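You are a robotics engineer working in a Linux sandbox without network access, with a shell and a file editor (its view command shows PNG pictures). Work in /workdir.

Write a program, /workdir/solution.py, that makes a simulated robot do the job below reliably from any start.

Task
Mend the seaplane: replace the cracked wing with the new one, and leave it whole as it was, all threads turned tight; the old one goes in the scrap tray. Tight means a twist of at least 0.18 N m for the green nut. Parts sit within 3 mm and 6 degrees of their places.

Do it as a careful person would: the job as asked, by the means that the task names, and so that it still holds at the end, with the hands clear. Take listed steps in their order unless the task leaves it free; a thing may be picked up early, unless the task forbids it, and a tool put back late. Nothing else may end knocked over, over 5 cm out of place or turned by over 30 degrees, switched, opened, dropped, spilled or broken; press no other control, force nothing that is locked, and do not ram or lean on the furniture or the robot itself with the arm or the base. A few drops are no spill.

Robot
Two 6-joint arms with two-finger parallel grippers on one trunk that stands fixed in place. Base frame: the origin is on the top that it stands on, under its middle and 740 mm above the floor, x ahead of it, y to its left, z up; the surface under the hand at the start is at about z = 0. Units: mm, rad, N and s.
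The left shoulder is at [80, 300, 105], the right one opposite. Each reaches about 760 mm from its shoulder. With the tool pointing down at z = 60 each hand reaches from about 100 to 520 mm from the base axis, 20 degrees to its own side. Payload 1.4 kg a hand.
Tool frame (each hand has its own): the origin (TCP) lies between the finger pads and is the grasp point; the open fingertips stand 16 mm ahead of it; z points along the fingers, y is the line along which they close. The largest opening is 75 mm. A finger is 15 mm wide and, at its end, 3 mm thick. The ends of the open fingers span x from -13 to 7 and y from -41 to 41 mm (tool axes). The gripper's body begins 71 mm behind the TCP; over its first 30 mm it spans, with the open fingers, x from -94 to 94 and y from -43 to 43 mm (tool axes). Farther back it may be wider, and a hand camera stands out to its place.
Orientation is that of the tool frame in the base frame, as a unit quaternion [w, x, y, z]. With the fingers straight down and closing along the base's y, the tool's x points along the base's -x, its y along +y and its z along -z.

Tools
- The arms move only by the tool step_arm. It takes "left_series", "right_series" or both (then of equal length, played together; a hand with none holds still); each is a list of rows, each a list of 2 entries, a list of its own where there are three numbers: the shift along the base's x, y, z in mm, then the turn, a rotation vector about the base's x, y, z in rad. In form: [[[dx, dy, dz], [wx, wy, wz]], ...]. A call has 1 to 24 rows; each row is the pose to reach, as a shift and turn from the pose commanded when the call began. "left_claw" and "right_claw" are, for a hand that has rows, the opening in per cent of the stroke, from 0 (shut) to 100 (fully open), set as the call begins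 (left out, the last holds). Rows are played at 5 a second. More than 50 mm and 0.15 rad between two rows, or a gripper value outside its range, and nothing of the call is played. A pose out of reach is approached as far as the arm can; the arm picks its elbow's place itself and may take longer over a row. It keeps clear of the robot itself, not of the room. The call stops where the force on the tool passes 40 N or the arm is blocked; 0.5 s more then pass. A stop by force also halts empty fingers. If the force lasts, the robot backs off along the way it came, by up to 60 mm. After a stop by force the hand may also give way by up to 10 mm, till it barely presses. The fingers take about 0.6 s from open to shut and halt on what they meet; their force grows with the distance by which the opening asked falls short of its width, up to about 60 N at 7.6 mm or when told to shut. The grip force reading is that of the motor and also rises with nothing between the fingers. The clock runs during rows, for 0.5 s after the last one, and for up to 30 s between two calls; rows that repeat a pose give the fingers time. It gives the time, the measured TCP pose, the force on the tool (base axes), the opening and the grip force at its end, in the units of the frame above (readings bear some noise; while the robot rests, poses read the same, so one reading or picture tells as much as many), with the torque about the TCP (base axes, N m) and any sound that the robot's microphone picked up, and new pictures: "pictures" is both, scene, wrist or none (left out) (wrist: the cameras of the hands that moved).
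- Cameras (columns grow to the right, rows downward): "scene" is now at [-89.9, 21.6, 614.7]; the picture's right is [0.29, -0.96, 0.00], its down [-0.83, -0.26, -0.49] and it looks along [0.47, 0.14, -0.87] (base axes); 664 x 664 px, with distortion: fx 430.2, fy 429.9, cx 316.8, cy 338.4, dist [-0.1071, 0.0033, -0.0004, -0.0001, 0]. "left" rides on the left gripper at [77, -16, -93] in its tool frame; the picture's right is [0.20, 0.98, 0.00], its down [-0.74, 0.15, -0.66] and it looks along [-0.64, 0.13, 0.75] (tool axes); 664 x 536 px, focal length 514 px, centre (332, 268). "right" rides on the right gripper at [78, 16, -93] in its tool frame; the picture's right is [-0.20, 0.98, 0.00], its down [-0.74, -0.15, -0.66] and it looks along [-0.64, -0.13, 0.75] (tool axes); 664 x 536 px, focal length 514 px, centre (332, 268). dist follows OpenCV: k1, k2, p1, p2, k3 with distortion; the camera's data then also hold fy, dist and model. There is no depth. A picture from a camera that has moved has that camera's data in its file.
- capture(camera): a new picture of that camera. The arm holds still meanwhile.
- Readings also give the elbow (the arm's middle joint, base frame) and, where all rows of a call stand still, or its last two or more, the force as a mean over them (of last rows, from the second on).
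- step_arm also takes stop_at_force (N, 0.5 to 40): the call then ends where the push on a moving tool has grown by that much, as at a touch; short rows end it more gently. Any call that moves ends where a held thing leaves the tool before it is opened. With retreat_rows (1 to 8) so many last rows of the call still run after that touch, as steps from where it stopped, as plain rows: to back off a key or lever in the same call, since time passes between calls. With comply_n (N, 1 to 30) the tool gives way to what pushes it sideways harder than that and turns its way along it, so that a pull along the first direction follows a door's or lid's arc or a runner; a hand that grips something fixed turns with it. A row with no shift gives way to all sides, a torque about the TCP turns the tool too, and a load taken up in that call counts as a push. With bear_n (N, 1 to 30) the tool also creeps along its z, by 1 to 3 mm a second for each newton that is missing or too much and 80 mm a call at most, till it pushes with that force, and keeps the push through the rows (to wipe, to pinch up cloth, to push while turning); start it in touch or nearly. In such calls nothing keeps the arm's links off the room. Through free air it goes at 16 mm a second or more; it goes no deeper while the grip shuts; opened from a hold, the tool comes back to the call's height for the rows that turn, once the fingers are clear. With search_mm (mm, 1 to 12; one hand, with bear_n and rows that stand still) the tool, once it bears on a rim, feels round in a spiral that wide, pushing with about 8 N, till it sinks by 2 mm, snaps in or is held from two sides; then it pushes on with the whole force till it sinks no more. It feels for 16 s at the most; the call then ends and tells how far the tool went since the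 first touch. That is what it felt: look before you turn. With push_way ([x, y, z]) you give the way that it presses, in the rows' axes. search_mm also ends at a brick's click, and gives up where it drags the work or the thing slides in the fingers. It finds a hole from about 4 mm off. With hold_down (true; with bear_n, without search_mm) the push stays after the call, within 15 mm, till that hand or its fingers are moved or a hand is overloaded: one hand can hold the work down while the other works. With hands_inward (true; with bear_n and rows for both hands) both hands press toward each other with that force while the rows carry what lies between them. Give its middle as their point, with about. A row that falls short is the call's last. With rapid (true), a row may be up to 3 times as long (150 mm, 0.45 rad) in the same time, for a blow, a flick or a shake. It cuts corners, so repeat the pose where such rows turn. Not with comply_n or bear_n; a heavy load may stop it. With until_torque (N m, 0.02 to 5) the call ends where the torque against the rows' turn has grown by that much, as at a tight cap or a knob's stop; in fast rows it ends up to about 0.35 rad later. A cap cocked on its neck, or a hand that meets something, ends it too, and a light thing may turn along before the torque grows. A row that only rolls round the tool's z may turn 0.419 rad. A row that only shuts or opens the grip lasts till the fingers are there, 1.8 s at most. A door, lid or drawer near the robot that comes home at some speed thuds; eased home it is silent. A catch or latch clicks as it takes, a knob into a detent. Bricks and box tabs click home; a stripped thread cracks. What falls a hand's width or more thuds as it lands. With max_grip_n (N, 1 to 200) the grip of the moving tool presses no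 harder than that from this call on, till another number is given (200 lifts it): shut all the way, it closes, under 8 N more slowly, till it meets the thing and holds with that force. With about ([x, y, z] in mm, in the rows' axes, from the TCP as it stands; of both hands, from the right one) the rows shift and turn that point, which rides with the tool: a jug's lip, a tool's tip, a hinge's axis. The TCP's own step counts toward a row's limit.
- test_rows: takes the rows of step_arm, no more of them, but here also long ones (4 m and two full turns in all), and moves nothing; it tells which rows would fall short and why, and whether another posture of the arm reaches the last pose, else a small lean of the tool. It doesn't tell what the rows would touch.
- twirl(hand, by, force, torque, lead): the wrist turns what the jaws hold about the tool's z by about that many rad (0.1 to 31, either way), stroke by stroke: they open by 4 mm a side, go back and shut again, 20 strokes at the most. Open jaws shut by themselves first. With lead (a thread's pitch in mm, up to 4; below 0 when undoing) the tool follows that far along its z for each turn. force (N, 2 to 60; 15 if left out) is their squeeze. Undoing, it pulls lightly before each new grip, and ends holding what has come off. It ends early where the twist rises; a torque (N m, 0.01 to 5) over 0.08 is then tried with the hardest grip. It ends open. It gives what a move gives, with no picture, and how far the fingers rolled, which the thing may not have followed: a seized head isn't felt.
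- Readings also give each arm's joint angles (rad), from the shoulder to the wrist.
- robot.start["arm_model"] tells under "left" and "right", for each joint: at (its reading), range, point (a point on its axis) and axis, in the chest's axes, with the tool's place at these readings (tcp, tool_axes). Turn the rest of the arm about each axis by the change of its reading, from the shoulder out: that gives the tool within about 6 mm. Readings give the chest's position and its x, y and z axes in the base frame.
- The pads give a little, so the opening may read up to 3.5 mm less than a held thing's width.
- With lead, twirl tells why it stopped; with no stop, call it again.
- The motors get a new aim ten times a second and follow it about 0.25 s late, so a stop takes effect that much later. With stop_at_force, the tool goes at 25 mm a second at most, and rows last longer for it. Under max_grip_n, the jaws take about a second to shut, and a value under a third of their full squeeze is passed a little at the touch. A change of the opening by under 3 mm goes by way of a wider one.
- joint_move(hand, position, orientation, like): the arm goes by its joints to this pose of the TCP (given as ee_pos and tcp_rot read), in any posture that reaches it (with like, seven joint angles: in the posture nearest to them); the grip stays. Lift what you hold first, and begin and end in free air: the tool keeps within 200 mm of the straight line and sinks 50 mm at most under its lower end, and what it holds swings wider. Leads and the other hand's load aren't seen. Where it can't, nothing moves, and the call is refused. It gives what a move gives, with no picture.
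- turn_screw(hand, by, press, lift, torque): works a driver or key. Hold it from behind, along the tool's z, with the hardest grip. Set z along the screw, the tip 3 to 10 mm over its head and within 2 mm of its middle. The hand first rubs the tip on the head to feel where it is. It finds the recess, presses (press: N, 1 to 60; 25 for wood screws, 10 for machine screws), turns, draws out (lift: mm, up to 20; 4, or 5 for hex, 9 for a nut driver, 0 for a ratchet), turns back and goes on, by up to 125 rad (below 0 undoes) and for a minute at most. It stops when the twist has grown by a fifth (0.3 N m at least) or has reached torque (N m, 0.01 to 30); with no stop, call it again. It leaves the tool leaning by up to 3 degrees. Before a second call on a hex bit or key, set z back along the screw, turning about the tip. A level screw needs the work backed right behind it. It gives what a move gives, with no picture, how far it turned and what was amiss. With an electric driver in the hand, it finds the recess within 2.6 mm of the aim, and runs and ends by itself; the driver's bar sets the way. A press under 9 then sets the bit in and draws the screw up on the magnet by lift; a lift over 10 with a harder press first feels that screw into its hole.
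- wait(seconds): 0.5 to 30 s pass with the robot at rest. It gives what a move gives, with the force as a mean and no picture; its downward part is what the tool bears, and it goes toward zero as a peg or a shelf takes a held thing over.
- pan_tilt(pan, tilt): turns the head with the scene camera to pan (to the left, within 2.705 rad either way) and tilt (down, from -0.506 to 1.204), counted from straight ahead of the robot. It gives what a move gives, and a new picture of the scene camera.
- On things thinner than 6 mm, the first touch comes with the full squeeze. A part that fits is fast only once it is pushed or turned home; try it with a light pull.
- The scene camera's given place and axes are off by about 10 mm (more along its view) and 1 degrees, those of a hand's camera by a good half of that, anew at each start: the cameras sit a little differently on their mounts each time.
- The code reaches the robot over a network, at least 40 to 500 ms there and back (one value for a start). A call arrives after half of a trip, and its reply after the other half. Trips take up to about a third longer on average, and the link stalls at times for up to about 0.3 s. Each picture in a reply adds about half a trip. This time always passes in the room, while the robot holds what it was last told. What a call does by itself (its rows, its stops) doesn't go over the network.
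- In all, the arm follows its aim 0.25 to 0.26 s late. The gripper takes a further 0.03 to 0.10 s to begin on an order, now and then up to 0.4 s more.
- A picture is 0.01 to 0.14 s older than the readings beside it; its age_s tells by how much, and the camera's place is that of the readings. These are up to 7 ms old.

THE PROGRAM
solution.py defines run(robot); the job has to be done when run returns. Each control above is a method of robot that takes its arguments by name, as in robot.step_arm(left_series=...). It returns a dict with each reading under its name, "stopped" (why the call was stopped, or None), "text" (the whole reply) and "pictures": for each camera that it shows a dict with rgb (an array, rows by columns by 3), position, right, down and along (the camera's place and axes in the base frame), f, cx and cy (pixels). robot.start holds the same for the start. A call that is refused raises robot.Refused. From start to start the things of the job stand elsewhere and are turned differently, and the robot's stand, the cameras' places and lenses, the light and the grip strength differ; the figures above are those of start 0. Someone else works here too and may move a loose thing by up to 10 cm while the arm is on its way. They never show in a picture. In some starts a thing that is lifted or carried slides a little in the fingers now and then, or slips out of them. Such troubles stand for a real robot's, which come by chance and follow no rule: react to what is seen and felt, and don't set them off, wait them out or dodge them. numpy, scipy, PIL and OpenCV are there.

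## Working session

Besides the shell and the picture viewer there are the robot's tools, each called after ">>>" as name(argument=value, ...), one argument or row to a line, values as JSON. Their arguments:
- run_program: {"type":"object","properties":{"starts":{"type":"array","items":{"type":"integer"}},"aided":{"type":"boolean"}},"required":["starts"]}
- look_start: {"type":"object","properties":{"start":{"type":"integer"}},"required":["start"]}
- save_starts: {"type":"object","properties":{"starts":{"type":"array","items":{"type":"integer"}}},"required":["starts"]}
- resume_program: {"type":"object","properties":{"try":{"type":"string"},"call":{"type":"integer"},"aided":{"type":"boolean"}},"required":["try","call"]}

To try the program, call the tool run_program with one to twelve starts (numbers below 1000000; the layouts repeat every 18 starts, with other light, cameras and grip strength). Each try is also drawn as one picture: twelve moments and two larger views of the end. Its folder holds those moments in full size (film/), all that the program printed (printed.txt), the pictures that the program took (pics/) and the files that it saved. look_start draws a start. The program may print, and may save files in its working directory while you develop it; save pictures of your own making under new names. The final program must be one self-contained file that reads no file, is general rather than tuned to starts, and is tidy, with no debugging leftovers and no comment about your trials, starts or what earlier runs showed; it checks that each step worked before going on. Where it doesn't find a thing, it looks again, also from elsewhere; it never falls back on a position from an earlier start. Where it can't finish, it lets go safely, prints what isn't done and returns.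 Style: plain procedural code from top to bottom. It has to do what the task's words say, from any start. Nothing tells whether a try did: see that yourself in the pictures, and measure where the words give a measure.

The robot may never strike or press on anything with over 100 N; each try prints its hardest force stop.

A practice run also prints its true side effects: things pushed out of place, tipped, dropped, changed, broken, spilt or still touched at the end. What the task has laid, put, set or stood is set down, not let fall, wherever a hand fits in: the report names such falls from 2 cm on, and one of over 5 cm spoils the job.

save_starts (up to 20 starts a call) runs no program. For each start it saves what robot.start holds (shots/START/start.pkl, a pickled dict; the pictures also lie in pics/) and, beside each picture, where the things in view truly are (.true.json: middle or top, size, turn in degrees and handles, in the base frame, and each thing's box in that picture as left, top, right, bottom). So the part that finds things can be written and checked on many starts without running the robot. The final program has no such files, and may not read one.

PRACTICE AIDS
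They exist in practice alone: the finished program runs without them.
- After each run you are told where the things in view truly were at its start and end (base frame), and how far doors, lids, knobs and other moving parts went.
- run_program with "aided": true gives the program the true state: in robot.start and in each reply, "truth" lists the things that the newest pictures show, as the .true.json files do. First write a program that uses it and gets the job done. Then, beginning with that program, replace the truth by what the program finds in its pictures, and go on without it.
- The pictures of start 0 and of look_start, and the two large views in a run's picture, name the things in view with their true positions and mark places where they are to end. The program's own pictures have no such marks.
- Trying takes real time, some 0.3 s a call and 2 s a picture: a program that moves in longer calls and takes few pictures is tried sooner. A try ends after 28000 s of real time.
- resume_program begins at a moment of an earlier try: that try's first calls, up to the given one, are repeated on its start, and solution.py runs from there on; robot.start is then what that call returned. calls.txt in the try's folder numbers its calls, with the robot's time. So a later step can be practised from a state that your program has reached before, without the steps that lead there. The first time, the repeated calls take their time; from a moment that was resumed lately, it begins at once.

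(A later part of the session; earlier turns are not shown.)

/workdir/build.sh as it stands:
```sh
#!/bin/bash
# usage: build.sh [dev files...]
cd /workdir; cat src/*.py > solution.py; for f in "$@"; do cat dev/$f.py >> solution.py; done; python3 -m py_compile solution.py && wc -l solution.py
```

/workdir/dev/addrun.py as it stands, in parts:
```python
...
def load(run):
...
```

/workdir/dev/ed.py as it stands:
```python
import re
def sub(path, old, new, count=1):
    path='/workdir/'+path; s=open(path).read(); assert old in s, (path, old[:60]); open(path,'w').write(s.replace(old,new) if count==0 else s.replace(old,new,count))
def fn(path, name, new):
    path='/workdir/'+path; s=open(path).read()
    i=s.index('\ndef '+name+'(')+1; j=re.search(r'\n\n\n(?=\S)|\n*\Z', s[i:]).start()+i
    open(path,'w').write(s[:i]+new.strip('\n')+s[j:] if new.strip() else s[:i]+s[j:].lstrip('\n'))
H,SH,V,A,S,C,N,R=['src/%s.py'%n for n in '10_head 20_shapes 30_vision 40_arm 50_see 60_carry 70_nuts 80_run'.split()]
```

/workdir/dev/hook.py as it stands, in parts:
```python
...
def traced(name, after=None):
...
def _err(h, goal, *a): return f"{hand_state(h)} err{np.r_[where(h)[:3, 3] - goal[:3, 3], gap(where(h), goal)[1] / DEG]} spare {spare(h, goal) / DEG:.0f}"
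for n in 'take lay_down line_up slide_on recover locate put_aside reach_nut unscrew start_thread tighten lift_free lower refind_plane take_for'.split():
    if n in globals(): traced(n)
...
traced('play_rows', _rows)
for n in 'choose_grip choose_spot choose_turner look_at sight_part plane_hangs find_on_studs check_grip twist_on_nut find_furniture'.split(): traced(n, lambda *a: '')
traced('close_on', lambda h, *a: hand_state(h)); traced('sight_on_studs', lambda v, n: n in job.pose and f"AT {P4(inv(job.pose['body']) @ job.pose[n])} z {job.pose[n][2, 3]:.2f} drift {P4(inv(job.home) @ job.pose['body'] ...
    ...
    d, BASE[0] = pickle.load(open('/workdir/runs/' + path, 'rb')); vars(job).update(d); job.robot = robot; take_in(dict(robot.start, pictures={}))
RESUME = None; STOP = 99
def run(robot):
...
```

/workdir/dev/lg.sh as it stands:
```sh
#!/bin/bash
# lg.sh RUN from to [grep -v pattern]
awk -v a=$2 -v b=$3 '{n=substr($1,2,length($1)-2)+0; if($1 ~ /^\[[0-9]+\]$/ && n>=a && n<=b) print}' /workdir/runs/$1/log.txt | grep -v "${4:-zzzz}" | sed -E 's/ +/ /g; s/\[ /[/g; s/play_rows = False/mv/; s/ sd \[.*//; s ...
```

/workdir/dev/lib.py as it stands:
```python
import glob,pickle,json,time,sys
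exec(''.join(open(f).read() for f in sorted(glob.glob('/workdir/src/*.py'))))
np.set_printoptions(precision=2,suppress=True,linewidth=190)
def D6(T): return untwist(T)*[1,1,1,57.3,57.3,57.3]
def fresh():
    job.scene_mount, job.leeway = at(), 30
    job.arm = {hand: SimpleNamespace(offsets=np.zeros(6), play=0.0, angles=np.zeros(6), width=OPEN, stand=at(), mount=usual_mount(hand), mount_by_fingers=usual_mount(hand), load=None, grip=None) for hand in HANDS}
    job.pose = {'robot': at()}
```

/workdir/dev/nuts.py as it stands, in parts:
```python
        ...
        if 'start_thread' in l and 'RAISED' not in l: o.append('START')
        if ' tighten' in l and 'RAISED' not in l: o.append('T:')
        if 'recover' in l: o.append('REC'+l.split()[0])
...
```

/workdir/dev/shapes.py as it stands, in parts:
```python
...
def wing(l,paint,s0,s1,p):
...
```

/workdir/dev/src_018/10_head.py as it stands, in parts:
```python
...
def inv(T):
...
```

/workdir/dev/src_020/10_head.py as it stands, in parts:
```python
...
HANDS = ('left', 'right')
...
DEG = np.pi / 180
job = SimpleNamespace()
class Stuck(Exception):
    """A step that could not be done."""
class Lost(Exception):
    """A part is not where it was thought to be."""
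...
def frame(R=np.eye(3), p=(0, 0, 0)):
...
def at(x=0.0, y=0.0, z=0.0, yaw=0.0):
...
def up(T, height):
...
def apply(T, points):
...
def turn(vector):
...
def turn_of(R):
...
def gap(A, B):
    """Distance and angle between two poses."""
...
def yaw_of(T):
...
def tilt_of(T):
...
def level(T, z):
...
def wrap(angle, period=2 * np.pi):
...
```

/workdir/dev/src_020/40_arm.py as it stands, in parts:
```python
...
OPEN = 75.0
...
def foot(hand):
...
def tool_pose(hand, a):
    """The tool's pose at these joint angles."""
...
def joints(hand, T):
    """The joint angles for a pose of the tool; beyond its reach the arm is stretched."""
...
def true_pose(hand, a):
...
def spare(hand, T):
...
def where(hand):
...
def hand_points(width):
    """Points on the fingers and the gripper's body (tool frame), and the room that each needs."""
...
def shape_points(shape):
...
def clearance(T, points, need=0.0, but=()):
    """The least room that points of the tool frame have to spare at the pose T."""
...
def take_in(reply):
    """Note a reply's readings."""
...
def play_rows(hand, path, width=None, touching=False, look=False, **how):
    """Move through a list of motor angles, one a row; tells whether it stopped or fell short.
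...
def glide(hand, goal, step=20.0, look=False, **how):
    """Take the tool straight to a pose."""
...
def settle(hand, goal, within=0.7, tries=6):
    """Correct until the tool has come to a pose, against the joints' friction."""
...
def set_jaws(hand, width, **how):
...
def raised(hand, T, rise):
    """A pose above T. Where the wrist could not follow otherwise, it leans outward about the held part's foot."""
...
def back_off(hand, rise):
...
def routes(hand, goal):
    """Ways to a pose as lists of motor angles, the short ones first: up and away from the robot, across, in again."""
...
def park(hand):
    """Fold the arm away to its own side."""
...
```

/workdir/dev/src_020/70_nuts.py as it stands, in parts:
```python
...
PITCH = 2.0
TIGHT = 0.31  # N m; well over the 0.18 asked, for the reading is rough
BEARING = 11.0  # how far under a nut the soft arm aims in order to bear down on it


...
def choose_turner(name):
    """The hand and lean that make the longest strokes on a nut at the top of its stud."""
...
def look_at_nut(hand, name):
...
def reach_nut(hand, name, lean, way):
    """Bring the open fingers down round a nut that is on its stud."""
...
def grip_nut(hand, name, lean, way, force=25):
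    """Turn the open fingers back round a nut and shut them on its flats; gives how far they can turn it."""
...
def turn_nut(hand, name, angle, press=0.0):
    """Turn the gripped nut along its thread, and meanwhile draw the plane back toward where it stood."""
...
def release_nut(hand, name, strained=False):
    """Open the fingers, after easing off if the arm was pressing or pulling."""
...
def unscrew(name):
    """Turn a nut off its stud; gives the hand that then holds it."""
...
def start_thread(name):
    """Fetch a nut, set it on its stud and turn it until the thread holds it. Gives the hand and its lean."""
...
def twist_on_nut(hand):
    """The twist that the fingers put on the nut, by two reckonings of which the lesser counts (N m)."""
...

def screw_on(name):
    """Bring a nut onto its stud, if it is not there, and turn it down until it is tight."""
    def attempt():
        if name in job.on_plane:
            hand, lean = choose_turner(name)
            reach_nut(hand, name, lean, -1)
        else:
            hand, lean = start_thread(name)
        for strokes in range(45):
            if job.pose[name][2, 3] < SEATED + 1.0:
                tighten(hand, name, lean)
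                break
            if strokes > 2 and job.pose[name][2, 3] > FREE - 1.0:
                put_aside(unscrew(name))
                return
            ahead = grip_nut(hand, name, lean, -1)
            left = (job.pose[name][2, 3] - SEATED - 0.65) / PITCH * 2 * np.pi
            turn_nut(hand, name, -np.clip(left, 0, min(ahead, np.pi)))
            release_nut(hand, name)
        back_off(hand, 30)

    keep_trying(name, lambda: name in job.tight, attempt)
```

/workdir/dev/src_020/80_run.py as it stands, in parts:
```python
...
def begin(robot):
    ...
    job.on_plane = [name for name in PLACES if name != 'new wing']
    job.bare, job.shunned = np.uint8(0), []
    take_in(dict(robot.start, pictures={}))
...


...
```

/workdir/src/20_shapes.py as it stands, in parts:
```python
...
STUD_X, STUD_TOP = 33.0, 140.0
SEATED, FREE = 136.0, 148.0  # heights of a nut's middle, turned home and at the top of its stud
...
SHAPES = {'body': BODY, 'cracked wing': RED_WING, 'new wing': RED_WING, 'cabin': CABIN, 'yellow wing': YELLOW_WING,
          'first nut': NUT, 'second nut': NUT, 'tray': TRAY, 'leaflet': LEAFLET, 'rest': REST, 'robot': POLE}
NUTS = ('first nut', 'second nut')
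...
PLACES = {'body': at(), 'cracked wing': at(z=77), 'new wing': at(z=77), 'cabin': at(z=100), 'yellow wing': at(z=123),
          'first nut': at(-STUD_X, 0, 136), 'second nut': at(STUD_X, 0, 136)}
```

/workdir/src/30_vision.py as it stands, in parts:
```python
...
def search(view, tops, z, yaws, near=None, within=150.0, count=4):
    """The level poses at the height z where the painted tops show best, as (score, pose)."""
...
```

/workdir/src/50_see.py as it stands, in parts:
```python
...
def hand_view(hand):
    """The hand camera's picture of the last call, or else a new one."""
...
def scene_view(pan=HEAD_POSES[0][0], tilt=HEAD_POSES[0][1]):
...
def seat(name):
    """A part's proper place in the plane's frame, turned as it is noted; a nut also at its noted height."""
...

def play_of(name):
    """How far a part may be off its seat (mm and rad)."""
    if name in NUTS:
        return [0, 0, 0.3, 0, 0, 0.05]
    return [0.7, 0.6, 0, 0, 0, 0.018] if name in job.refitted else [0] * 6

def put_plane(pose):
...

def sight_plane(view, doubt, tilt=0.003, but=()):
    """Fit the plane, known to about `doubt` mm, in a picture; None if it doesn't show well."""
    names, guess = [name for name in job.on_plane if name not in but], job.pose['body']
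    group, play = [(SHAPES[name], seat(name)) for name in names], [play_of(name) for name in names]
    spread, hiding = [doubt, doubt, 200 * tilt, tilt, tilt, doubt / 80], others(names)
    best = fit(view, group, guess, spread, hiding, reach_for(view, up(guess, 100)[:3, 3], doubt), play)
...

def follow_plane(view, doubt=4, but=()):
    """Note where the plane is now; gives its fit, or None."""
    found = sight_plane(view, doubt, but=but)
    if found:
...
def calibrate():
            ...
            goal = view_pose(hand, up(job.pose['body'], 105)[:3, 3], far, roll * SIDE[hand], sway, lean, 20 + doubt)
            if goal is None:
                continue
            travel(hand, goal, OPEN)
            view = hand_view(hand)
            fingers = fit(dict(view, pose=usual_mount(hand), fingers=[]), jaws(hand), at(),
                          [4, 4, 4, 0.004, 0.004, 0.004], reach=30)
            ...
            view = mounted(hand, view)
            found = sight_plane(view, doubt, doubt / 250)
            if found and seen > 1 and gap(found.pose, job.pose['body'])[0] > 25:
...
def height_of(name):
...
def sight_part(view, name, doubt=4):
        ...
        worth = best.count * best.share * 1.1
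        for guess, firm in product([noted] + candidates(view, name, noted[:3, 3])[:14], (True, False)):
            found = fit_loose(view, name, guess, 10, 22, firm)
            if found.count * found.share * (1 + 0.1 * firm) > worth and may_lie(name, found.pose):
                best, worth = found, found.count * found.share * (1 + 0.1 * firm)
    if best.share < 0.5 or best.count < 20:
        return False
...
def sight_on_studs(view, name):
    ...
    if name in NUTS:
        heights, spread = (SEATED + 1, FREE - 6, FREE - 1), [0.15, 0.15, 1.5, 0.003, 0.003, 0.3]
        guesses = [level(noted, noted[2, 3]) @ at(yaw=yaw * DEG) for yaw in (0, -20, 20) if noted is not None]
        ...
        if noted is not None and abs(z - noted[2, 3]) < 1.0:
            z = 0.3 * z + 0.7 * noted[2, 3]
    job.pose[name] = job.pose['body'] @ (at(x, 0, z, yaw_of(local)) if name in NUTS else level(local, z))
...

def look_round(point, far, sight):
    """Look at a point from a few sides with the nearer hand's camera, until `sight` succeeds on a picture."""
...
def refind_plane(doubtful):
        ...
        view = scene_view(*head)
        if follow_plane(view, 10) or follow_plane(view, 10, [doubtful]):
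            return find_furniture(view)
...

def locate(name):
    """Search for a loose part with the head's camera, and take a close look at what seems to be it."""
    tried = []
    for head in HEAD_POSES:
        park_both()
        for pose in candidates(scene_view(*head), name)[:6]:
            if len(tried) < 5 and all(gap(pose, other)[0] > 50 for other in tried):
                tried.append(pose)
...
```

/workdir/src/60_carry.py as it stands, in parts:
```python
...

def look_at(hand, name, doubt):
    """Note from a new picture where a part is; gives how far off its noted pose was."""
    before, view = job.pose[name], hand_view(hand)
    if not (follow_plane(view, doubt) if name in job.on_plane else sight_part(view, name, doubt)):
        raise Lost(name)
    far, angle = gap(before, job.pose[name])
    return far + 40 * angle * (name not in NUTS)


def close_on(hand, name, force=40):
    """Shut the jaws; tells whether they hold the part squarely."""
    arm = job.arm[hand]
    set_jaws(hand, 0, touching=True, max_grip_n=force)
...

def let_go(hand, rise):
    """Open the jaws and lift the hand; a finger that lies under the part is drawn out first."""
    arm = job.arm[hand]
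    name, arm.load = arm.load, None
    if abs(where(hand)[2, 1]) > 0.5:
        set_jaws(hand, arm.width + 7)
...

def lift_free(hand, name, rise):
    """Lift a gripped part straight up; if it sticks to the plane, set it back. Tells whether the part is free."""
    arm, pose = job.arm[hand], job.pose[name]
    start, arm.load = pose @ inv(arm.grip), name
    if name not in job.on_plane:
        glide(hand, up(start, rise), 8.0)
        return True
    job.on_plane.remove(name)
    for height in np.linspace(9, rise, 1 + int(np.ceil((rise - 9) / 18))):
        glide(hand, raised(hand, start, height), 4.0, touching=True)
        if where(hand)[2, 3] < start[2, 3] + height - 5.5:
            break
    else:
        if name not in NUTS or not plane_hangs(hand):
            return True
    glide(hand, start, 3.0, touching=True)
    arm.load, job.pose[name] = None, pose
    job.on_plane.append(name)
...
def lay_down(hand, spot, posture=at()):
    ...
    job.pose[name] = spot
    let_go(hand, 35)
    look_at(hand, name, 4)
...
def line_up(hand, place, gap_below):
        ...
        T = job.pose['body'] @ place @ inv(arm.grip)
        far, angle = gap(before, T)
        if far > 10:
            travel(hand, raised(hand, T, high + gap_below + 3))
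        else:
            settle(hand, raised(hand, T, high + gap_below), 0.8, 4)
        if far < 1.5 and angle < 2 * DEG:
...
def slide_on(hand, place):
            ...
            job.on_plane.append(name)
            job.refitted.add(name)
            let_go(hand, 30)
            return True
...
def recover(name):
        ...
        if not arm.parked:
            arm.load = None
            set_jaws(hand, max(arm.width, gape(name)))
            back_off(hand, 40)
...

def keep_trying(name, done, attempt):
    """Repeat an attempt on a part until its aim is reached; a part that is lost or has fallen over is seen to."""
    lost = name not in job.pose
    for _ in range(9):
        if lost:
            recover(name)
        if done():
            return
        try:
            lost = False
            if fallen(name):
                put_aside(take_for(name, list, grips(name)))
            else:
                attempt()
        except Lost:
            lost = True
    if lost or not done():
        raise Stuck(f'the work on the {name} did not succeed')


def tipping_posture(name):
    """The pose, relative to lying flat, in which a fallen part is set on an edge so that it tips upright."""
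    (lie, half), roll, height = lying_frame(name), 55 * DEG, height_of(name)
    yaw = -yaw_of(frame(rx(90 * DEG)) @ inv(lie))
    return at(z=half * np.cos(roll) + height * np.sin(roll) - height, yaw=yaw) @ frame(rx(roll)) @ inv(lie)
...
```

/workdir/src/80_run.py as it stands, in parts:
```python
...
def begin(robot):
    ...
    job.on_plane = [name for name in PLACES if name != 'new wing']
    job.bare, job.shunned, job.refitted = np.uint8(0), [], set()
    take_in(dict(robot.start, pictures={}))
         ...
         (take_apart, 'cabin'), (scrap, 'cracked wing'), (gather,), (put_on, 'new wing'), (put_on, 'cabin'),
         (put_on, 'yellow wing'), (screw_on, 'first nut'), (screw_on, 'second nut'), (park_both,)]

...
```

View /tmp/m.png

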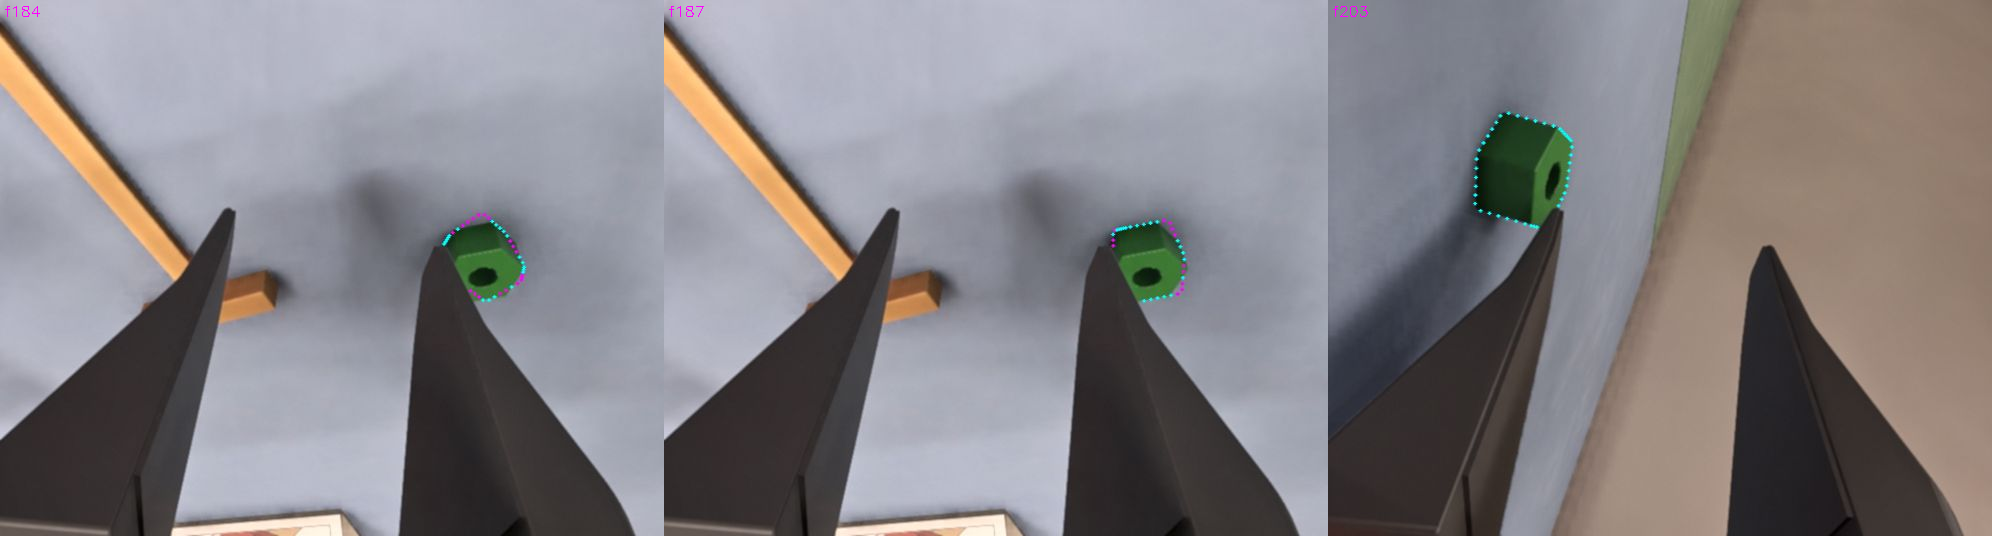

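```bash
cd /workdir && cat > /tmp/e3.py <<'E'
exec(open('/workdir/dev/ed.py').read())
sub(R,"job.bare, job.shunned, job.refitted = np.uint8(0), [], set()","job.bare, job.shunned = np.uint8(0), []")
sub(C,"            job.refitted.add(name)\n","")
fn(S,'play_of','''
def play_of(name):
    """How far a part may be off its seat (mm and rad)."""
    return [0] * 6 if name == 'body' else [0, 0, 0.3, 0, 0, 0.05] if name in NUTS else [0.7, 0.6, 0, 0, 0, 0.018]
''')
sub(S,"def sight_plane(view, doubt, tilt=0.003, but=()):","def sight_plane(view, doubt, tilt=0.003, but=(), rigid=False):")
sub(S,"""    group, play = [(SHAPES[name], seat(name)) for name in names], [play_of(name) for name in names]
""","""    group = [(SHAPES[name], seat(name)) for name in names]
    play = None if rigid else [play_of(name) for name in names]
""")
sub(S,"found = sight_plane(view, doubt, doubt / 250)","found = sight_plane(view, doubt, doubt / 250, rigid=True)")
sub(S,"""def follow_plane(view, doubt=4, but=()):""","""def follow_plane(view, doubt=4, tilt=0.003, but=()):""")
sub(S,"found = sight_plane(view, doubt, but=but)","found = sight_plane(view, doubt, tilt, but)")
sub(S,"follow_plane(view, 10, [doubtful])","follow_plane(view, 10, but=[doubtful])")
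sub(S,"[0.15, 0.15, 1.5, 0.003, 0.003, 0.3]","[0.4, 0.4, 1.5, 0.003, 0.003, 0.3]")
sub(S,"z = 0.3 * z + 0.7 * noted[2, 3]","z = 0.4 * z + 0.6 * noted[2, 3]")
# loose parts
sub(S,"""        for guess, firm in product([noted] + candidates(view, name, noted[:3, 3])[:14], (True, False)):
            found = fit_loose(view, name, guess, 10, 22, firm)
            if found.count * found.share * (1 + 0.1 * firm) > worth and may_lie(name, found.pose):
                best, worth = found, found.count * found.share * (1 + 0.1 * firm)
""","""        guesses = [noted] + candidates(view, name, noted[:3, 3])[:14]
        for guess, yaw, firm in product(guesses, (0, -20, 20) if name in NUTS else (0,), (True, False)):
            found = fit_loose(view, name, guess @ at(yaw=yaw * DEG), 10, 22, firm)
            if found.count * found.share * (1 + 0.1 * firm) > worth and may_lie(name, found.pose):
                best, worth = found, found.count * found.share * (1 + 0.1 * firm)
""")
fn(S,'look_round','''
def get_to(hand, goal):
    """Bring an open hand to a pose to look from, if there is one and it can get there."""
    try:
        if goal is not None:
            travel(hand, goal, OPEN, look=True)
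    except Stuck:
        return False
    return goal is not None


def look_round(point, far, sight):
    """Look at a point from a few sides with the nearer hand's camera, until `sight` succeeds on a picture."""
    hand = min(HANDS, key=lambda hand: np.linalg.norm(point - foot(hand)))
    return any(get_to(hand, view_pose(hand, point, far, roll, room=35)) and sight(hand_view(hand))
               for roll in (0, 70, -70))
''')
sub(S,"""            if goal is None:
                continue
            travel(hand, goal, OPEN)
            view = hand_view(hand)
""","""            if not get_to(hand, goal):
                continue
            view = hand_view(hand)
""")
sub(S,"def locate(name):","def locate(name, hints=()):")
sub(S,"for pose in candidates(scene_view(*head), name)[:6]:","for pose in [hint for hint in hints if may_lie(name, hint)] + candidates(scene_view(*head), name)[:6]:")
sub(S,"if len(tried) < 5 and","if len(tried) < 6 and")
fn(C,'look_at','''
def look_at(hand, name, doubt):
    """Note from a new picture where a part is; gives how far off its noted pose was."""
    before, view = job.pose[name], hand_view(hand)
    if not (follow_plane(view, doubt) if name in job.on_plane else sight_part(view, name, doubt)):
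        raise Lost(name)
    far, angle = gap(before, job.pose[name])
    off = far + 40 * (tilt_of(inv(before) @ job.pose[name]) if name in NUTS else angle)
    if off > 16 and name not in job.on_plane:
        raise Lost(name)
    return off
''')
fn(C,'take','''
def grasp(name, goals, ways):
    """Grip a part so that it can be brought to one of the goals. Gives the hand, or None if no grip will do."""
    for _ in range(5):
        choice = choose_grip(name, goals(), ways)
        if choice is None:
            return None
        hand, hold = choice
        high = STUD_TOP + 12 - job.pose[name][2, 3] - tip_height(name) if name in job.on_plane else 50
        travel(hand, raised(hand, job.pose[name] @ hold, high), gape(name), look=True)
        if look_at(hand, name, 7) > 12:
            continue
        glide(hand, up(job.pose[name] @ hold, height_of(name) - tip_height(name) + 5), 10.0, look=True)
        if look_at(hand, name, 3) < 4:
            T = job.pose[name] @ hold
            glide(hand, T, 4.0)
            settle(hand, T, 1.0, 3)
            if gap(where(hand), T)[0] < 3 and close_on(hand, name):
                return hand
            set_jaws(hand, gape(name))
        back_off(hand, high)
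    raise Stuck(f'the {name} could not be gripped')


def take(name, goals, ways):
    """Grip a part for one of the goals and lift it free. Gives the hand, or None if no grip will do."""
    for _ in range(4):
        hand = grasp(name, goals, ways)
        if hand is None or lift_free(hand, name, way_out(job.pose[name], name)):
            return hand
        let_go(hand, name, 40)
    raise Stuck(f'the {name} does not come free')
''')
sub(C,"def let_go(hand, rise):","def let_go(hand, name, rise):")
sub(C,"    name, arm.load = arm.load, None\n","    arm.load = None\n")
sub(C,"let_go(hand, 35)","let_go(hand, name, 35)")
sub(C,"let_go(hand, 30)","let_go(hand, name, 30)")
fn(C,'lift_free','''
def lift_free(hand, name, rise):
    """Lift a gripped part straight up; if it sticks to something, set it back. Tells whether the part is free."""
    arm, pose, on_plane = job.arm[hand], job.pose[name], job.on_plane
    start, arm.load = pose @ inv(arm.grip), name
    job.on_plane = [part for part in on_plane if part != name]
    for height in np.linspace(9, rise, 1 + int(np.ceil((rise - 9) / (18 if name in on_plane else 50)))):
        glide(hand, raised(hand, start, height), 4.0 if name in on_plane else 8.0, touching=True)
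        if where(hand)[2, 3] < start[2, 3] + height - 5.5:
            break
    else:
        if name not in NUTS or pose[2, 3] < SEATED - 3 or not plane_hangs(hand):
            return True
    glide(hand, start, 3.0, touching=True)
    arm.load, job.pose[name], job.on_plane = None, pose, on_plane
    return False
''')
sub(C,"""        far, angle = gap(before, T)
        if far > 10:
""","""        far, angle = gap(before, T)
        if spare(hand, T) < 0 or spare(hand, raised(hand, T, high + gap_below)) < 0:
            return None
        if far > 10:
""")
sub(C,"""        locate(name)
        if last is not None:
            job.pose[name] = nearest_turn(name, job.pose[name], last)
""","""        locate(name, [] if last is None else [last])
        if last is not None:
            job.pose[name] = nearest_turn(name, job.pose[name], last)
        x, y, z = (inv(job.pose['body'] @ PLACES[name]) @ job.pose[name])[:3, 3]
        if name in NUTS and np.hypot(x, y) < 4 and z > -3:
            job.pose[name] = job.pose['body'] @ seat(name)
            job.on_plane.append(name)
""")
fn(C,'keep_trying','''
def keep_trying(name, done, attempt):
    """Repeat an attempt on a part until its aim is reached; a part that is lost or has fallen over is seen to."""
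    lost, stuck = name not in job.pose, False
    for _ in range(9):
        try:
            if lost:
                recover(name)
            lost = False
            if done():
                return
            if fallen(name):
                put_aside(take_for(name, list, grips(name)))
            else:
                attempt()
        except Lost:
            lost = True
        except Stuck:
            if stuck or any(arm.load for arm in job.arm.values()):
                raise
            lost = stuck = True
    if lost or not done():
        raise Stuck(f'the work on the {name} did not succeed')
''')
# travel
fn(A,'travel','''
def free_way(hand, goal, width):
    """The shortest way to a pose on which the hand, and what it holds, keeps clear of the things on the table."""
    arm, here = job.arm[hand], where(hand)
    points, need = hand_points(max(arm.width, width or 0))
    if arm.load:
        carried = apply(arm.grip, shape_points(SHAPES[arm.load]))
        points, need = np.vstack([points, carried]), np.r_[need, np.zeros(len(carried))]
    room = [clearance(T, points, need, [arm.load]) for T in (here, goal)]
    best, most = None, -15.0
    for path in routes(hand, goal):
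        worst = 0.0
        for a in path[:-1]:
            T = true_pose(hand, a)
            wanted = min(25, room[0] - 1 + 0.2 * gap(T, here)[0], room[1] - 1 + 0.2 * gap(T, goal)[0])
            worst = min(worst, clearance(T, points, need, [arm.load]) - wanted)
            if worst <= most:
                break
        if worst > most:
            best, most = path, worst
        if most == 0:
            break
    if best is None:
        raise Stuck(f'the {hand} hand has no free way')
    return best


def travel(hand, goal, width=None, look=False):
    """Take the tool to a pose in free air, with the other arm folded away."""
    for other in HANDS:
        if other != hand:
            park(other)
    job.arm[hand].parked = False
    for _ in range(3):
        path = free_way(hand, goal, width)
        if not play_rows(hand, path + path[-1:] * look, width, look=look):
            return
        back_off(hand, 50)
    raise Stuck(f'the {hand} arm is blocked')
''')
# nuts
sub(N,"""TIGHT = 0.31  # N m; well over the 0.18 asked, for the reading is rough
BEARING = 11.0  # how far under a nut the soft arm aims in order to bear down on it
""","""PRESS = 13.0  # N; borne down on so hard, the plane turns on the table only at well over the twist asked
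TIGHT = 0.25  # N m; the least reading that counts as tight, over the 0.18 asked because the reading is rough
UTMOST = 0.55  # N m; the reading at which to stop even though the plane stands fast
""")
fn(N,'tighten','''
def bear_and_turn(hand, name, lean):
    """Bear down on a nut and make one stroke in small steps; tells whether it has become tight."""
    arm, step = job.arm[hand], 9 * DEG
    ahead = grip_nut(hand, name, lean, -1, force=200)
    nut, depth, yaws, twists, tight = job.pose[name], 1.4 * PRESS, [], [], False
    for turned in np.arange(0, ahead, step):
        glide(hand, up(nut @ at(yaw=-turned) @ inv(arm.grip), -depth), 4.0, touching=True, look=True)
        press = job.now[hand + '_force'][2]
        depth = np.clip(depth + 0.3 * (PRESS - press), PRESS, 2.4 * PRESS)
        twists.append(twist_on_nut(hand))
        job.pose[name] = level(where(hand) @ arm.grip, nut[2, 3])
        if not follow_plane(hand_view(hand), 7, 0.01, [name]):
            release_nut(hand, name, strained=True)
            raise Lost(name)
        yaws.append(yaw_of(job.pose['body']))
        dragged = wrap(yaws[-3:][0] - yaws[-1])
        tight = (dragged > 5 * DEG and max(twists[-2:]) > TIGHT) or min(twists[-2:]) > UTMOST
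        if tight or dragged > 1.4 * step:
            break
    held = level(where(hand) @ arm.grip, max(SEATED, nut[2, 3] - PITCH * turned / (2 * np.pi)))
    job.pose[name] = held
    release_nut(hand, name, strained=True)
    return tight
''')
fn(N,'screw_on','''
def screw_on(name):
    """Bring a nut onto its stud, if it is not there, and turn it down until it all but touches the wing."""
    def is_down():
        return name in job.on_plane and job.pose[name][2, 3] < SEATED + 0.8

    def attempt():
        if name in job.on_plane:
            hand, lean = choose_turner(name)
            reach_nut(hand, name, lean, -1)
        else:
            hand, lean = start_thread(name)
        for strokes in range(45):
            if is_down():
                break
            if strokes > 2 and job.pose[name][2, 3] > FREE - 1.0:
                put_aside(unscrew(name))
                return
            ahead = grip_nut(hand, name, lean, -1)
            left = (job.pose[name][2, 3] - SEATED - 0.5) / PITCH * 2 * np.pi
            turn_nut(hand, name, -np.clip(left, 0, min(ahead, np.pi)))
            release_nut(hand, name)
        back_off(hand, 30)

    keep_trying(name, is_down, attempt)


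def straighten():
    """Turn the plane back by its top wing, so that after the tightening it stands as it stood."""
    name = 'yellow wing'

    def goals():
        return [job.home @ at(yaw=8 * DEG) @ seat(name)]

    def is_straight():
        far, angle = gap(job.pose[name], goals()[0])
        return far < 25 and angle < 14 * DEG

    def attempt():
        hand = grasp(name, goals, grips(name))
        if hand is None:
            job.home = job.pose['body']
            return
        glide(hand, goals()[0] @ inv(job.arm[hand].grip), 4.0, touching=True)
        put_plane(where(hand) @ job.arm[hand].grip @ inv(job.pose[name]) @ job.pose['body'])
        glide(hand, where(hand), 4.0, touching=True)
        let_go(hand, name, 35)
        look_at(hand, name, 7)

    keep_trying(name, is_straight, attempt)


def tighten(name):
    """Turn a nut home until it is tight, and note how it then stands."""
    def attempt():
        screw_on(name)
        hand, lean = choose_turner(name)
        reach_nut(hand, name, lean, -1)
        tight = any(bear_and_turn(hand, name, lean) for _ in range(5))
        back_off(hand, 30)
        look_at_nut(hand, name)
        if tight and job.pose[name][2, 3] < SEATED + 0.8:
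            job.tight[name] = yaw_of(seat(name))

    keep_trying(name, lambda: name in job.tight, attempt)


def check_nuts():
    """Look whether each nut still stands as it did when it was tight, and if not tighten it again."""
    for name in NUTS:
        if not find_on_studs(name) or wrap(yaw_of(seat(name)) - job.tight[name], symmetry(name)) > 5 * DEG:
            del job.tight[name]
            tighten(name)
''')
sub(R,"(screw_on, 'second nut'), (park_both,)]","(screw_on, 'second nut'), (straighten,),\n         (tighten, 'first nut'), (tighten, 'second nut'), (check_nuts,), (park_both,)]")
sub('dev/hook.py',"'take lay_down","'grasp bear_and_turn straighten take lay_down")
sub('dev/hook.py'," start_thread tighten lift_free"," start_thread lift_free")
sub('dev/hook.py',"check_grip twist_on_nut find_furniture'.split(): traced(n, lambda *a: '')","""check_grip find_furniture'.split(): traced(n, lambda *a: '')
traced('twist_on_nut', lambda h: f"Fz {job.now[h + '_force'][2]} plane {yaw_of(inv(job.home) @ job.pose['body']) / DEG:.1f}")""")
sub('dev/nuts.py',"""    m=re.search(r'twist_on_nut = (\\S+)',l)
        if m: o.append('t'+m[1].replace('0.','.'))""","""    m=re.search(r'twist_on_nut = (\\S+) Fz (\\S+) plane (\\S+)',l)
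        if m: o.append(f"<{float(m[3]):.0f}>t{m[1].replace('0.','.')}/{float(m[2]):.0f}")""")
sub('dev/nuts.py',"if ' tighten' in l and","if ' bear_and_turn' in l and")
E
python3 /tmp/e3.py && sed -i "s/^RESUME = None; STOP = 99/RESUME = ('020_start17', 10); STOP = 99/" dev/hook.py && ./build.sh hook && grep "=====" runs/020_start{17,2,16,12,3,15}/log.txt | grep " 10 "
```

```text
2020 solution.py
runs/020_start17/log.txt:[385] ===== 10 screw_on first nut sim 755.0 real 721
runs/020_start2/log.txt:[455] ===== 10 screw_on first nut sim 852.6 real 758
runs/020_start16/log.txt:[468] ===== 10 screw_on first nut sim 919.8 real 869
runs/020_start12/log.txt:[399] ===== 10 screw_on first nut sim 887.5 real 797
runs/020_start3/log.txt:[421] ===== 10 screw_on first nut sim 837.0 real 772
runs/020_start15/log.txt:[405] ===== 10 screw_on first nut sim 958.0 real 827
```

>>> resume_program(
  try="020_start17",
  call=385,
  aided=true,
)

```text
start 17: the program ran to its end; ended at 1229 s after 257 calls; force stops 0; side effects: none; picture: runs/021_start17/film.png
truly, at the start (base frame, mm): seaplane body middle [242.0, 20.0, 70.0], turned -126.0 degrees; new wing middle [325.0, 260.0, 19.0], turned 18.0 degrees; cabin block middle [215.0, 39.0, 100.0], turned -126.0 degrees; yellow wing middle [215.0, 39.0, 123.0], turned -126.0 degrees; green nut middle [235.0, 66.0, 136.0], turned -126.0 degrees; green nut middle [196.0, 13.0, 136.0], turned -126.0 degrees; cracked wing middle [215.0, 39.0, 77.0], turned -126.0 degrees; scrap top [355.0, -220.0, 4.0], turned -90.0 degrees; wing rest middle [325.0, 260.0, 7.0], turned -72.0 degrees; scrap tray middle [355.0, -220.0, 14.0], turned -90.0 degrees; seaplane leaflet middle [646.0, -28.0, 133.0], turned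 -92.0 degrees
truly, at the end (base frame, mm): seaplane body middle [215.0, 13.0, 70.0], turned -150.0 degrees; new wing middle [199.0, 42.0, 77.0], turned 30.0 degrees; cabin block middle [199.0, 42.0, 100.0], turned -150.0 degrees; yellow wing middle [199.0, 43.0, 123.0], turned -151.0 degrees; green nut middle [227.0, 59.0, 136.0], turned -60.0 degrees; green nut middle [170.0, 26.0, 136.0], turned 43.0 degrees; cracked wing middle [364.0, -218.0, 9.0], turned -180.0 degrees; scrap top [355.0, -220.0, 4.0], turned -90.0 degrees; wing rest middle [325.0, 259.0, 7.0], turned -72.0 degrees; scrap tray middle [355.0, -220.0, 14.0], turned -90.0 degrees
```

```bash
cd /workdir && K=10 python3 dev/nuts.py 021_start17 | cut -c1-2500; grep "=====\|END" runs/021_start17/log.txt; grep '!!' runs/021_start17/log.txt | head
```

```text
[385] ===== 10 screw_on first nut sim 753.7 real 0
[485] ===== 11 screw_on second nut sim 941.0 real 216
[579] ===== 12 straighten sim 1124.6 real 426
[579] ===== 13 tighten first nut sim 1124.6 real 426
[610] ===== 14 tighten second nut sim 1172.5 real 502
[639] ===== 15 check_nuts sim 1217.2 real 578
[641] ===== 16 park_both sim 1223.8 real 583
[642] END real 585 cpu 17 sim 1228.8Traceback (most recent call last):
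  File "/workdir/dev/nuts.py", line 15, in <module>
    if 'lift_free' in l: o.append(f'LIFT d{last[3]},{last[4]}')
                                           ^^^^
NameError: name 'last' is not defined. Did you mean: 'list'?
```

View /workdir/runs/021_start17/film.png

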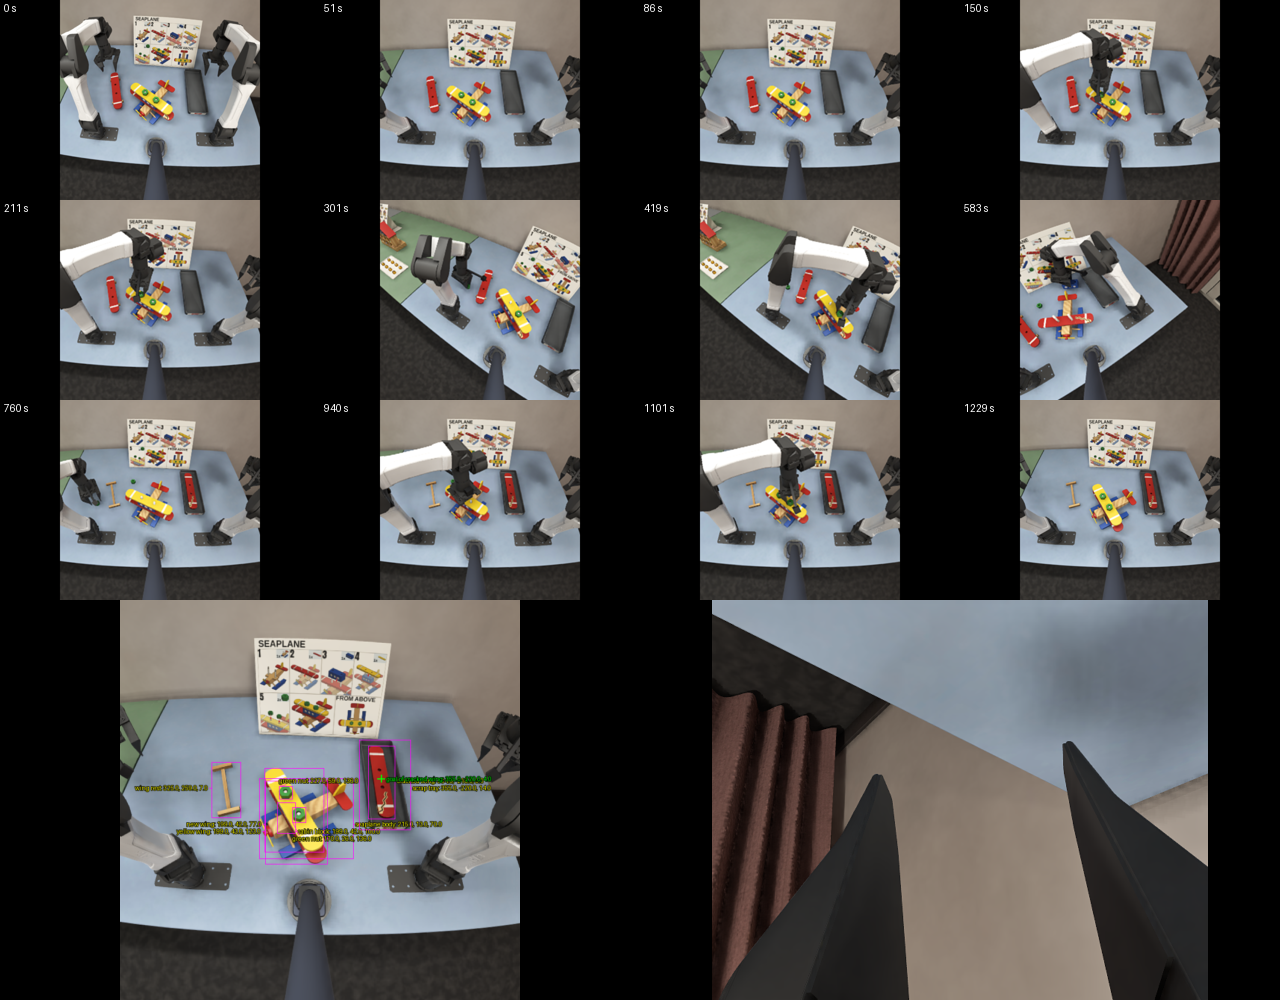

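```bash
cd /workdir && sed -i 's/^K=int/last=[0]*6\nK=int/' dev/nuts.py; K=10 python3 dev/nuts.py 021_start17 | cut -c1-2500; W=150 dev/lg.sh 021_start17 600 610 "TRUTH\|twist_on"; grep -E "^\[(59[0-9]|6[0-9][0-9])\].*TRUTH" runs/021_start17/log.txt | sed -E "s/'new wing.*'green/'g/; s/TRUTH//" | cut -c1-140 | tail -32
```

```text
start17:10 START LIFT d0,0 46.8(10) 45.7(8) 44.7(5) 43.7(3) 42.6(3) 41.7(2) 40.7(1) 39.7(1) 38.7(1) 37.7(1)
start17:11 START LIFT d-9.6,0.6 46.8(-1) 45.7(-1) 44.6(-0) 43.6(-1) 42.6(-2) 41.5(-2) 40.6(-3) 39.6(-3) 38.5(-3) 37.5(-4)
start17:13 36.7(-5) T: 36.8(-5) <-5>t-.01/12 <-5>t.04/12 <-5>t.04/11 <-5>t-.03/12 <-5>t.01/11 <-5>t.05/14 <-5>t.04/11 <-5>t-.02/11 <-5>t-.00/13 <-5>t-.02/11 <-5>t-.00/14 <-5>t-.03/13 <-5>t-.04/10 <-5>t-.02/12 <-5>t-.02/12 <-5>t.01/12 <-5>t-.04/14 <-5>t.09/12 <-5>t.30/16 <-5>t.26/12 35.9(-10)
start17:14 36.5(-10) T: 36.6(-10) <-10>t.02/12 <-10>t.03/11 <-10>t.06/9 <-10>t.04/12 <-10>t-.02/11 <-10>t-.01/11 <-10>t.06/12 <-10>t-.05/12 <-10>t-.11/12 <-10>t-.05/11 <-10>t-.03/13 <-10>t-.07/11 <-10>t-.07/15 <-10>t-.09/13 <-11>t.01/15 <-12>t.18/11 <-13>t.12/13 <-14>t.40/12 <-14>t.36/12 <-18>t.45/11 36.0(-25)
[600] mv n3 l [222.2 72.3 147. 96. 6.6] F[2. 1.3 12.2] Mz 0.07 w25.9 err[-0.6 -0.6 20.2 2.8] spare 15
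[600] fit#68 n5 r46 322=0.89 d [-0.2 -0.1 -0.7 0.1 0. 0. ]
[601] mv n3 l [222.3 72.5 146.8 87.1 6.4] F[1.3 0.4 11.7] Mz 0.04 w25.9 err[-0.8 -0.4 20.2 2.7] spare 15
[601] fit#69 n5 r45 316=0.83 d [0. -0.3 -0.8 -0. 0. -0. ]
[602] mv n3 l [222.5 72.4 146.6 77.9 6.4] F[1.2 2.7 11.9] Mz 0.04 w25.9 err[-0.8 -0.5 20.5 2.7] spare 15
[602] fit#70 n5 r45 311=0.82 d [0.1 0.1 -0.8 -0. -0. -0. ]
[603] mv n3 l [222.4 72.7 146.8 69.6 6.4] F[2.9 -0.2 14.1] Mz 0.08 w26.0 err[-1.2 -0.1 20.9 3. ] spare 15
[603] fit#71 n5 r45 295=0.84 d [-0.1 0.1 -0.7 0.3 -0. 0. ]
[604] mv n3 l [222.3 72.5 146.8 61.2 6.1] F[2.5 0.2 11.7] Mz 0.18 w26.0 err[-1.6 -0.1 20.7 3.2] spare 14
[604] fit#72 n5 r44 293=0.86 d [0.4 -0.5 -0.6 0.2 -0.1 -0.1]
[605] mv n3 l [222. 72.7 147. 53.2 6.1] F[0.8 -0.7 16. ] Mz 0.35 w26.0 err[-2. 0.2 21.2 4.1] spare 14
[605] fit#73 n5 r44 241=0.84 d [0.2 0.4 -0.4 0.6 -0.1 -0.1]
[606] mv n3 l [219.6 71.5 146.7 43.4 5.7] F[-1. -1.2 11.9] Mz 0.27 w26.0 err[-4.7 -0.8 20. 3.2] spare 13
[606] fit#74 n5 r44 225=0.87 d [2.2 -5.2 -0.7 0.1 -0.1 -5. ]
[607] mv n6 l [218.7 71.2 147.8 43.4 5.9] F[1.7 -3. 1.4] Mz 0.03 w26.0 err[-0.9 -0.4 1.1 0.2] spare 11
[608] mv n3 l [217.9 70.8 147.8 43.4 5.9] F[1. 0.4 -0.6] Mz 0.01 w52.0 err[-1.7 -0.9 1.1 0.2] spare 11
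[609] mv n3 l [217.9 70.5 179.3 43.2 5.8] F[-1.4 0.8 -1.2] Mz 0.04 w52.0 err[0.1 -0.3 1.5 0.2] spare 4
[610] mv n1 l [218. 70.3 179.3 43.2 5.9] F[-0.3 0.5 -1.3] Mz 0.02 w52.0 err[0.1 -0.2 -0. 0.1] spare 3
[610] fit#75 n5 r29 312=0.92 d [1. -0.5 0. 0. 0. -0. ]
[610] fit#76 n1 r10 47=0.98 d [0.2 0.1 -0.3 0. -0. -0.3]
[610] sight_on_studs = True AT [-33. -0. 135.9 90.3 0. ] z 135.89 drift [-1. -13.7 0. -10.2 0. ]
[610] ===== 14 tighten second nut sim 1172.5 real 502
[610] choose_turner = (left,0.07) 
[610] reach_nut left second nut 0.07 -1
[597]    {'g nut': [(233, 72, 136, 33, 0), (190, 22, 137, -143, 0)]}
[598]    {'green nut': [(233, 72, 136, 25, 0), (190, 22, 137, -143, 0)]}
[599]    {'green nut': [(233, 72, 136, 15, 0), (190, 22, 137, -143, 0)]}
[600]    {'green nut': [(233, 72, 136, 7, 0), (190, 22, 137, -143, 0)]}
[601]    {'g nut': [(233, 72, 136, -2, 0), (190, 22, 137, -143, 0)]}
[602]    {'g nut': [(233, 72, 136, -11, 0), (190, 22, 137, -143, 0)]}
[603]    {'yellow win': [(211, 48, 123, -131, 0)], 'green nut': [(233, 73, 136, -20, 0), (190, 22, 137, -143, 0)]}
[604]    {'cabin bloc': [(212, 47, 100, -131, 0)], 'green nut': [(233, 73, 136, -28, 0), (190, 22, 137, -144, 0)]}
[605]    {'seaplane b': [(236, 26, 71, -131, 0)], 'g nut': [(232, 73, 136, -36, 1), (189, 23, 137, -144, 0)]}
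[606]    {'seaplane b': [(228, 24, 70, -136, 0)], 'g nut': [(229, 71, 136, -46, 0), (182, 25, 137, -149, 0)]}
[610]   {'green nut': [(229, 71, 136, -46, 0), (181, 25, 137, -149, 0)]}
[616]    {'seaplane b': [(227, 25, 72, -136, 1)], 'g nut': [(227, 73, 137, -45, 1), (179, 27, 138, -149, 1)]}
[617]    {'seaplane b': [(227, 25, 71, -136, 1)], 'yellow win': [(204, 50, 124, -136, 1)], 'green nut': [(227, 72, 137, -46, 1), (180, 26, 1
[618]    {'green nut': [(227, 72, 137, -46, 1), (180, 26, 137, -167, 1)]}
[619]    {'green nut': [(227, 72, 136, -46, 1), (180, 26, 137, -176, 1)]}
[620]    {'seaplane b': [(228, 25, 71, -136, 0)], 'g nut': [(228, 72, 136, -46, 1), (180, 26, 137, 175, 1)]}
[621]    {'seaplane b': [(228, 24, 70, -136, 0)], 'g nut': [(228, 71, 136, -46, 0), (181, 25, 136, 165, 0)]}
[622]    {'green nut': [(228, 71, 136, -46, 0), (181, 25, 136, 157, 0)]}
[623]    {'green nut': [(228, 71, 136, -46, 0), (181, 25, 136, 148, 0)]}
[624]    {'green nut': [(228, 71, 136, -46, 0), (181, 25, 136, 139, 0)]}
[625]    {'green nut': [(228, 71, 136, -46, 0), (181, 25, 136, 130, 0)]}
[626]    {'green nut': [(228, 71, 136, -46, 0), (181, 25, 136, 121, 0)]}
[627]    {'green nut': [(228, 71, 136, -46, 0), (181, 25, 136, 113, 0)]}
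[628]    {'green nut': [(228, 71, 136, -46, 0), (181, 25, 136, 103, 0)]}
[629]    {'seaplane b': [(227, 22, 71, -137, 0)], 'g nut': [(228, 69, 136, -47, 0), (180, 24, 136, 95, 0)]}
[630]    {'cabin bloc': [(204, 47, 100, -137, 0)], 'green nut': [(228, 69, 136, -47, 0), (180, 24, 136, 86, 1)]}
[631]    {'seaplane b': [(226, 20, 71, -139, 1)], 'g nut': [(228, 67, 136, -48, 1), (179, 24, 137, 77, 1)]}
[632]    {'seaplane b': [(226, 20, 72, -139, 1)], 'cabin bloc': [(204, 45, 101, -139, 1)], 'yellow win': [(203, 46, 124, -139, 1)], 'green n
[633]    {'seaplane b': [(225, 19, 72, -140, 1)], 'g nut': [(228, 67, 137, -49, 1), (177, 24, 137, 60, 1)]}
[634]    {'seaplane b': [(222, 15, 72, -144, 1)], 'g nut': [(228, 63, 137, -53, 1), (175, 24, 137, 52, 1)]}
[635]    {'seaplane b': [(215, 13, 70, -150, 0)], 'g nut': [(227, 59, 136, -60, 0), (170, 26, 136, 43, 0)]}
[639]   {'yellow win': [(199, 43, 123, -151, 0)]}
```

```bash
cd /workdir && cat > dev/t_kp.py <<'E'
exec(open('/workdir/dev/lib.py').read())
run=sys.argv[1];d,c0=pickle.load(open(run+'/job10.pkl','rb'));C=pickle.load(open(run+'/calls.pkl','rb'));vars(job).update(d)
cmd={h:tool_pose(h,job.arm[h].aim+job.arm[h].ahead) for h in HANDS};E=[];Tq=[]
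if len(C)>c0+100: C=C[c0:]
for tool,how,r in C:
    for h in HANDS:
        if h+'_series' in how:
            p,w=how[h+'_series'][-1];cmd[h]=frame(turn(w)@cmd[h][:3,:3],cmd[h][:3,3]+p)
            take_in(r);a=job.arm[h].angles;e=joints(h,cmd[h])-a;T=tool_pose(h,a)
            J=np.array([np.r_[(X[:3,3]-T[:3,3])/1000,turn_of(X[:3,:3]@T[:3,:3].T)]/1e-4 for X in [tool_pose(h,a+1e-4*np.eye(6)[k]) for k in range(6)]])
            E.append(e);Tq.append(-J@np.r_[r[h+'_force'],r[h+'_moment']])
E,Tq=np.array(E),np.array(Tq)
for k in range(6):
    p=np.polyfit(E[:,k],Tq[:,k],1);print(k,p,'res',(Tq[:,k]-np.polyval(p,E[:,k])).std(),'range',np.percentile(E[:,k],[0,50,100])/DEG)
E
python3 dev/t_kp.py runs/021_start17
```

```text
0 [25.5  -0.04] res 0.21630060273643367 range [-0.67  0.05  0.58]
1 [64.78  0.34] res 0.40474823130003157 range [-0.91 -0.14  2.58]
2 [66.66  0.16] res 0.5452865872468285 range [-1.21  0.13  2.68]
3 [11.27  0.1 ] res 0.3565065348200843 range [-2.71  0.02  0.72]
4 [7.54 0.01] res 0.12304382649713504 range [-1.1   0.01  2.33]
5 [ 5.18 -0.  ] res 0.0739962574792388 range [-3.21 -0.19  0.43]
```

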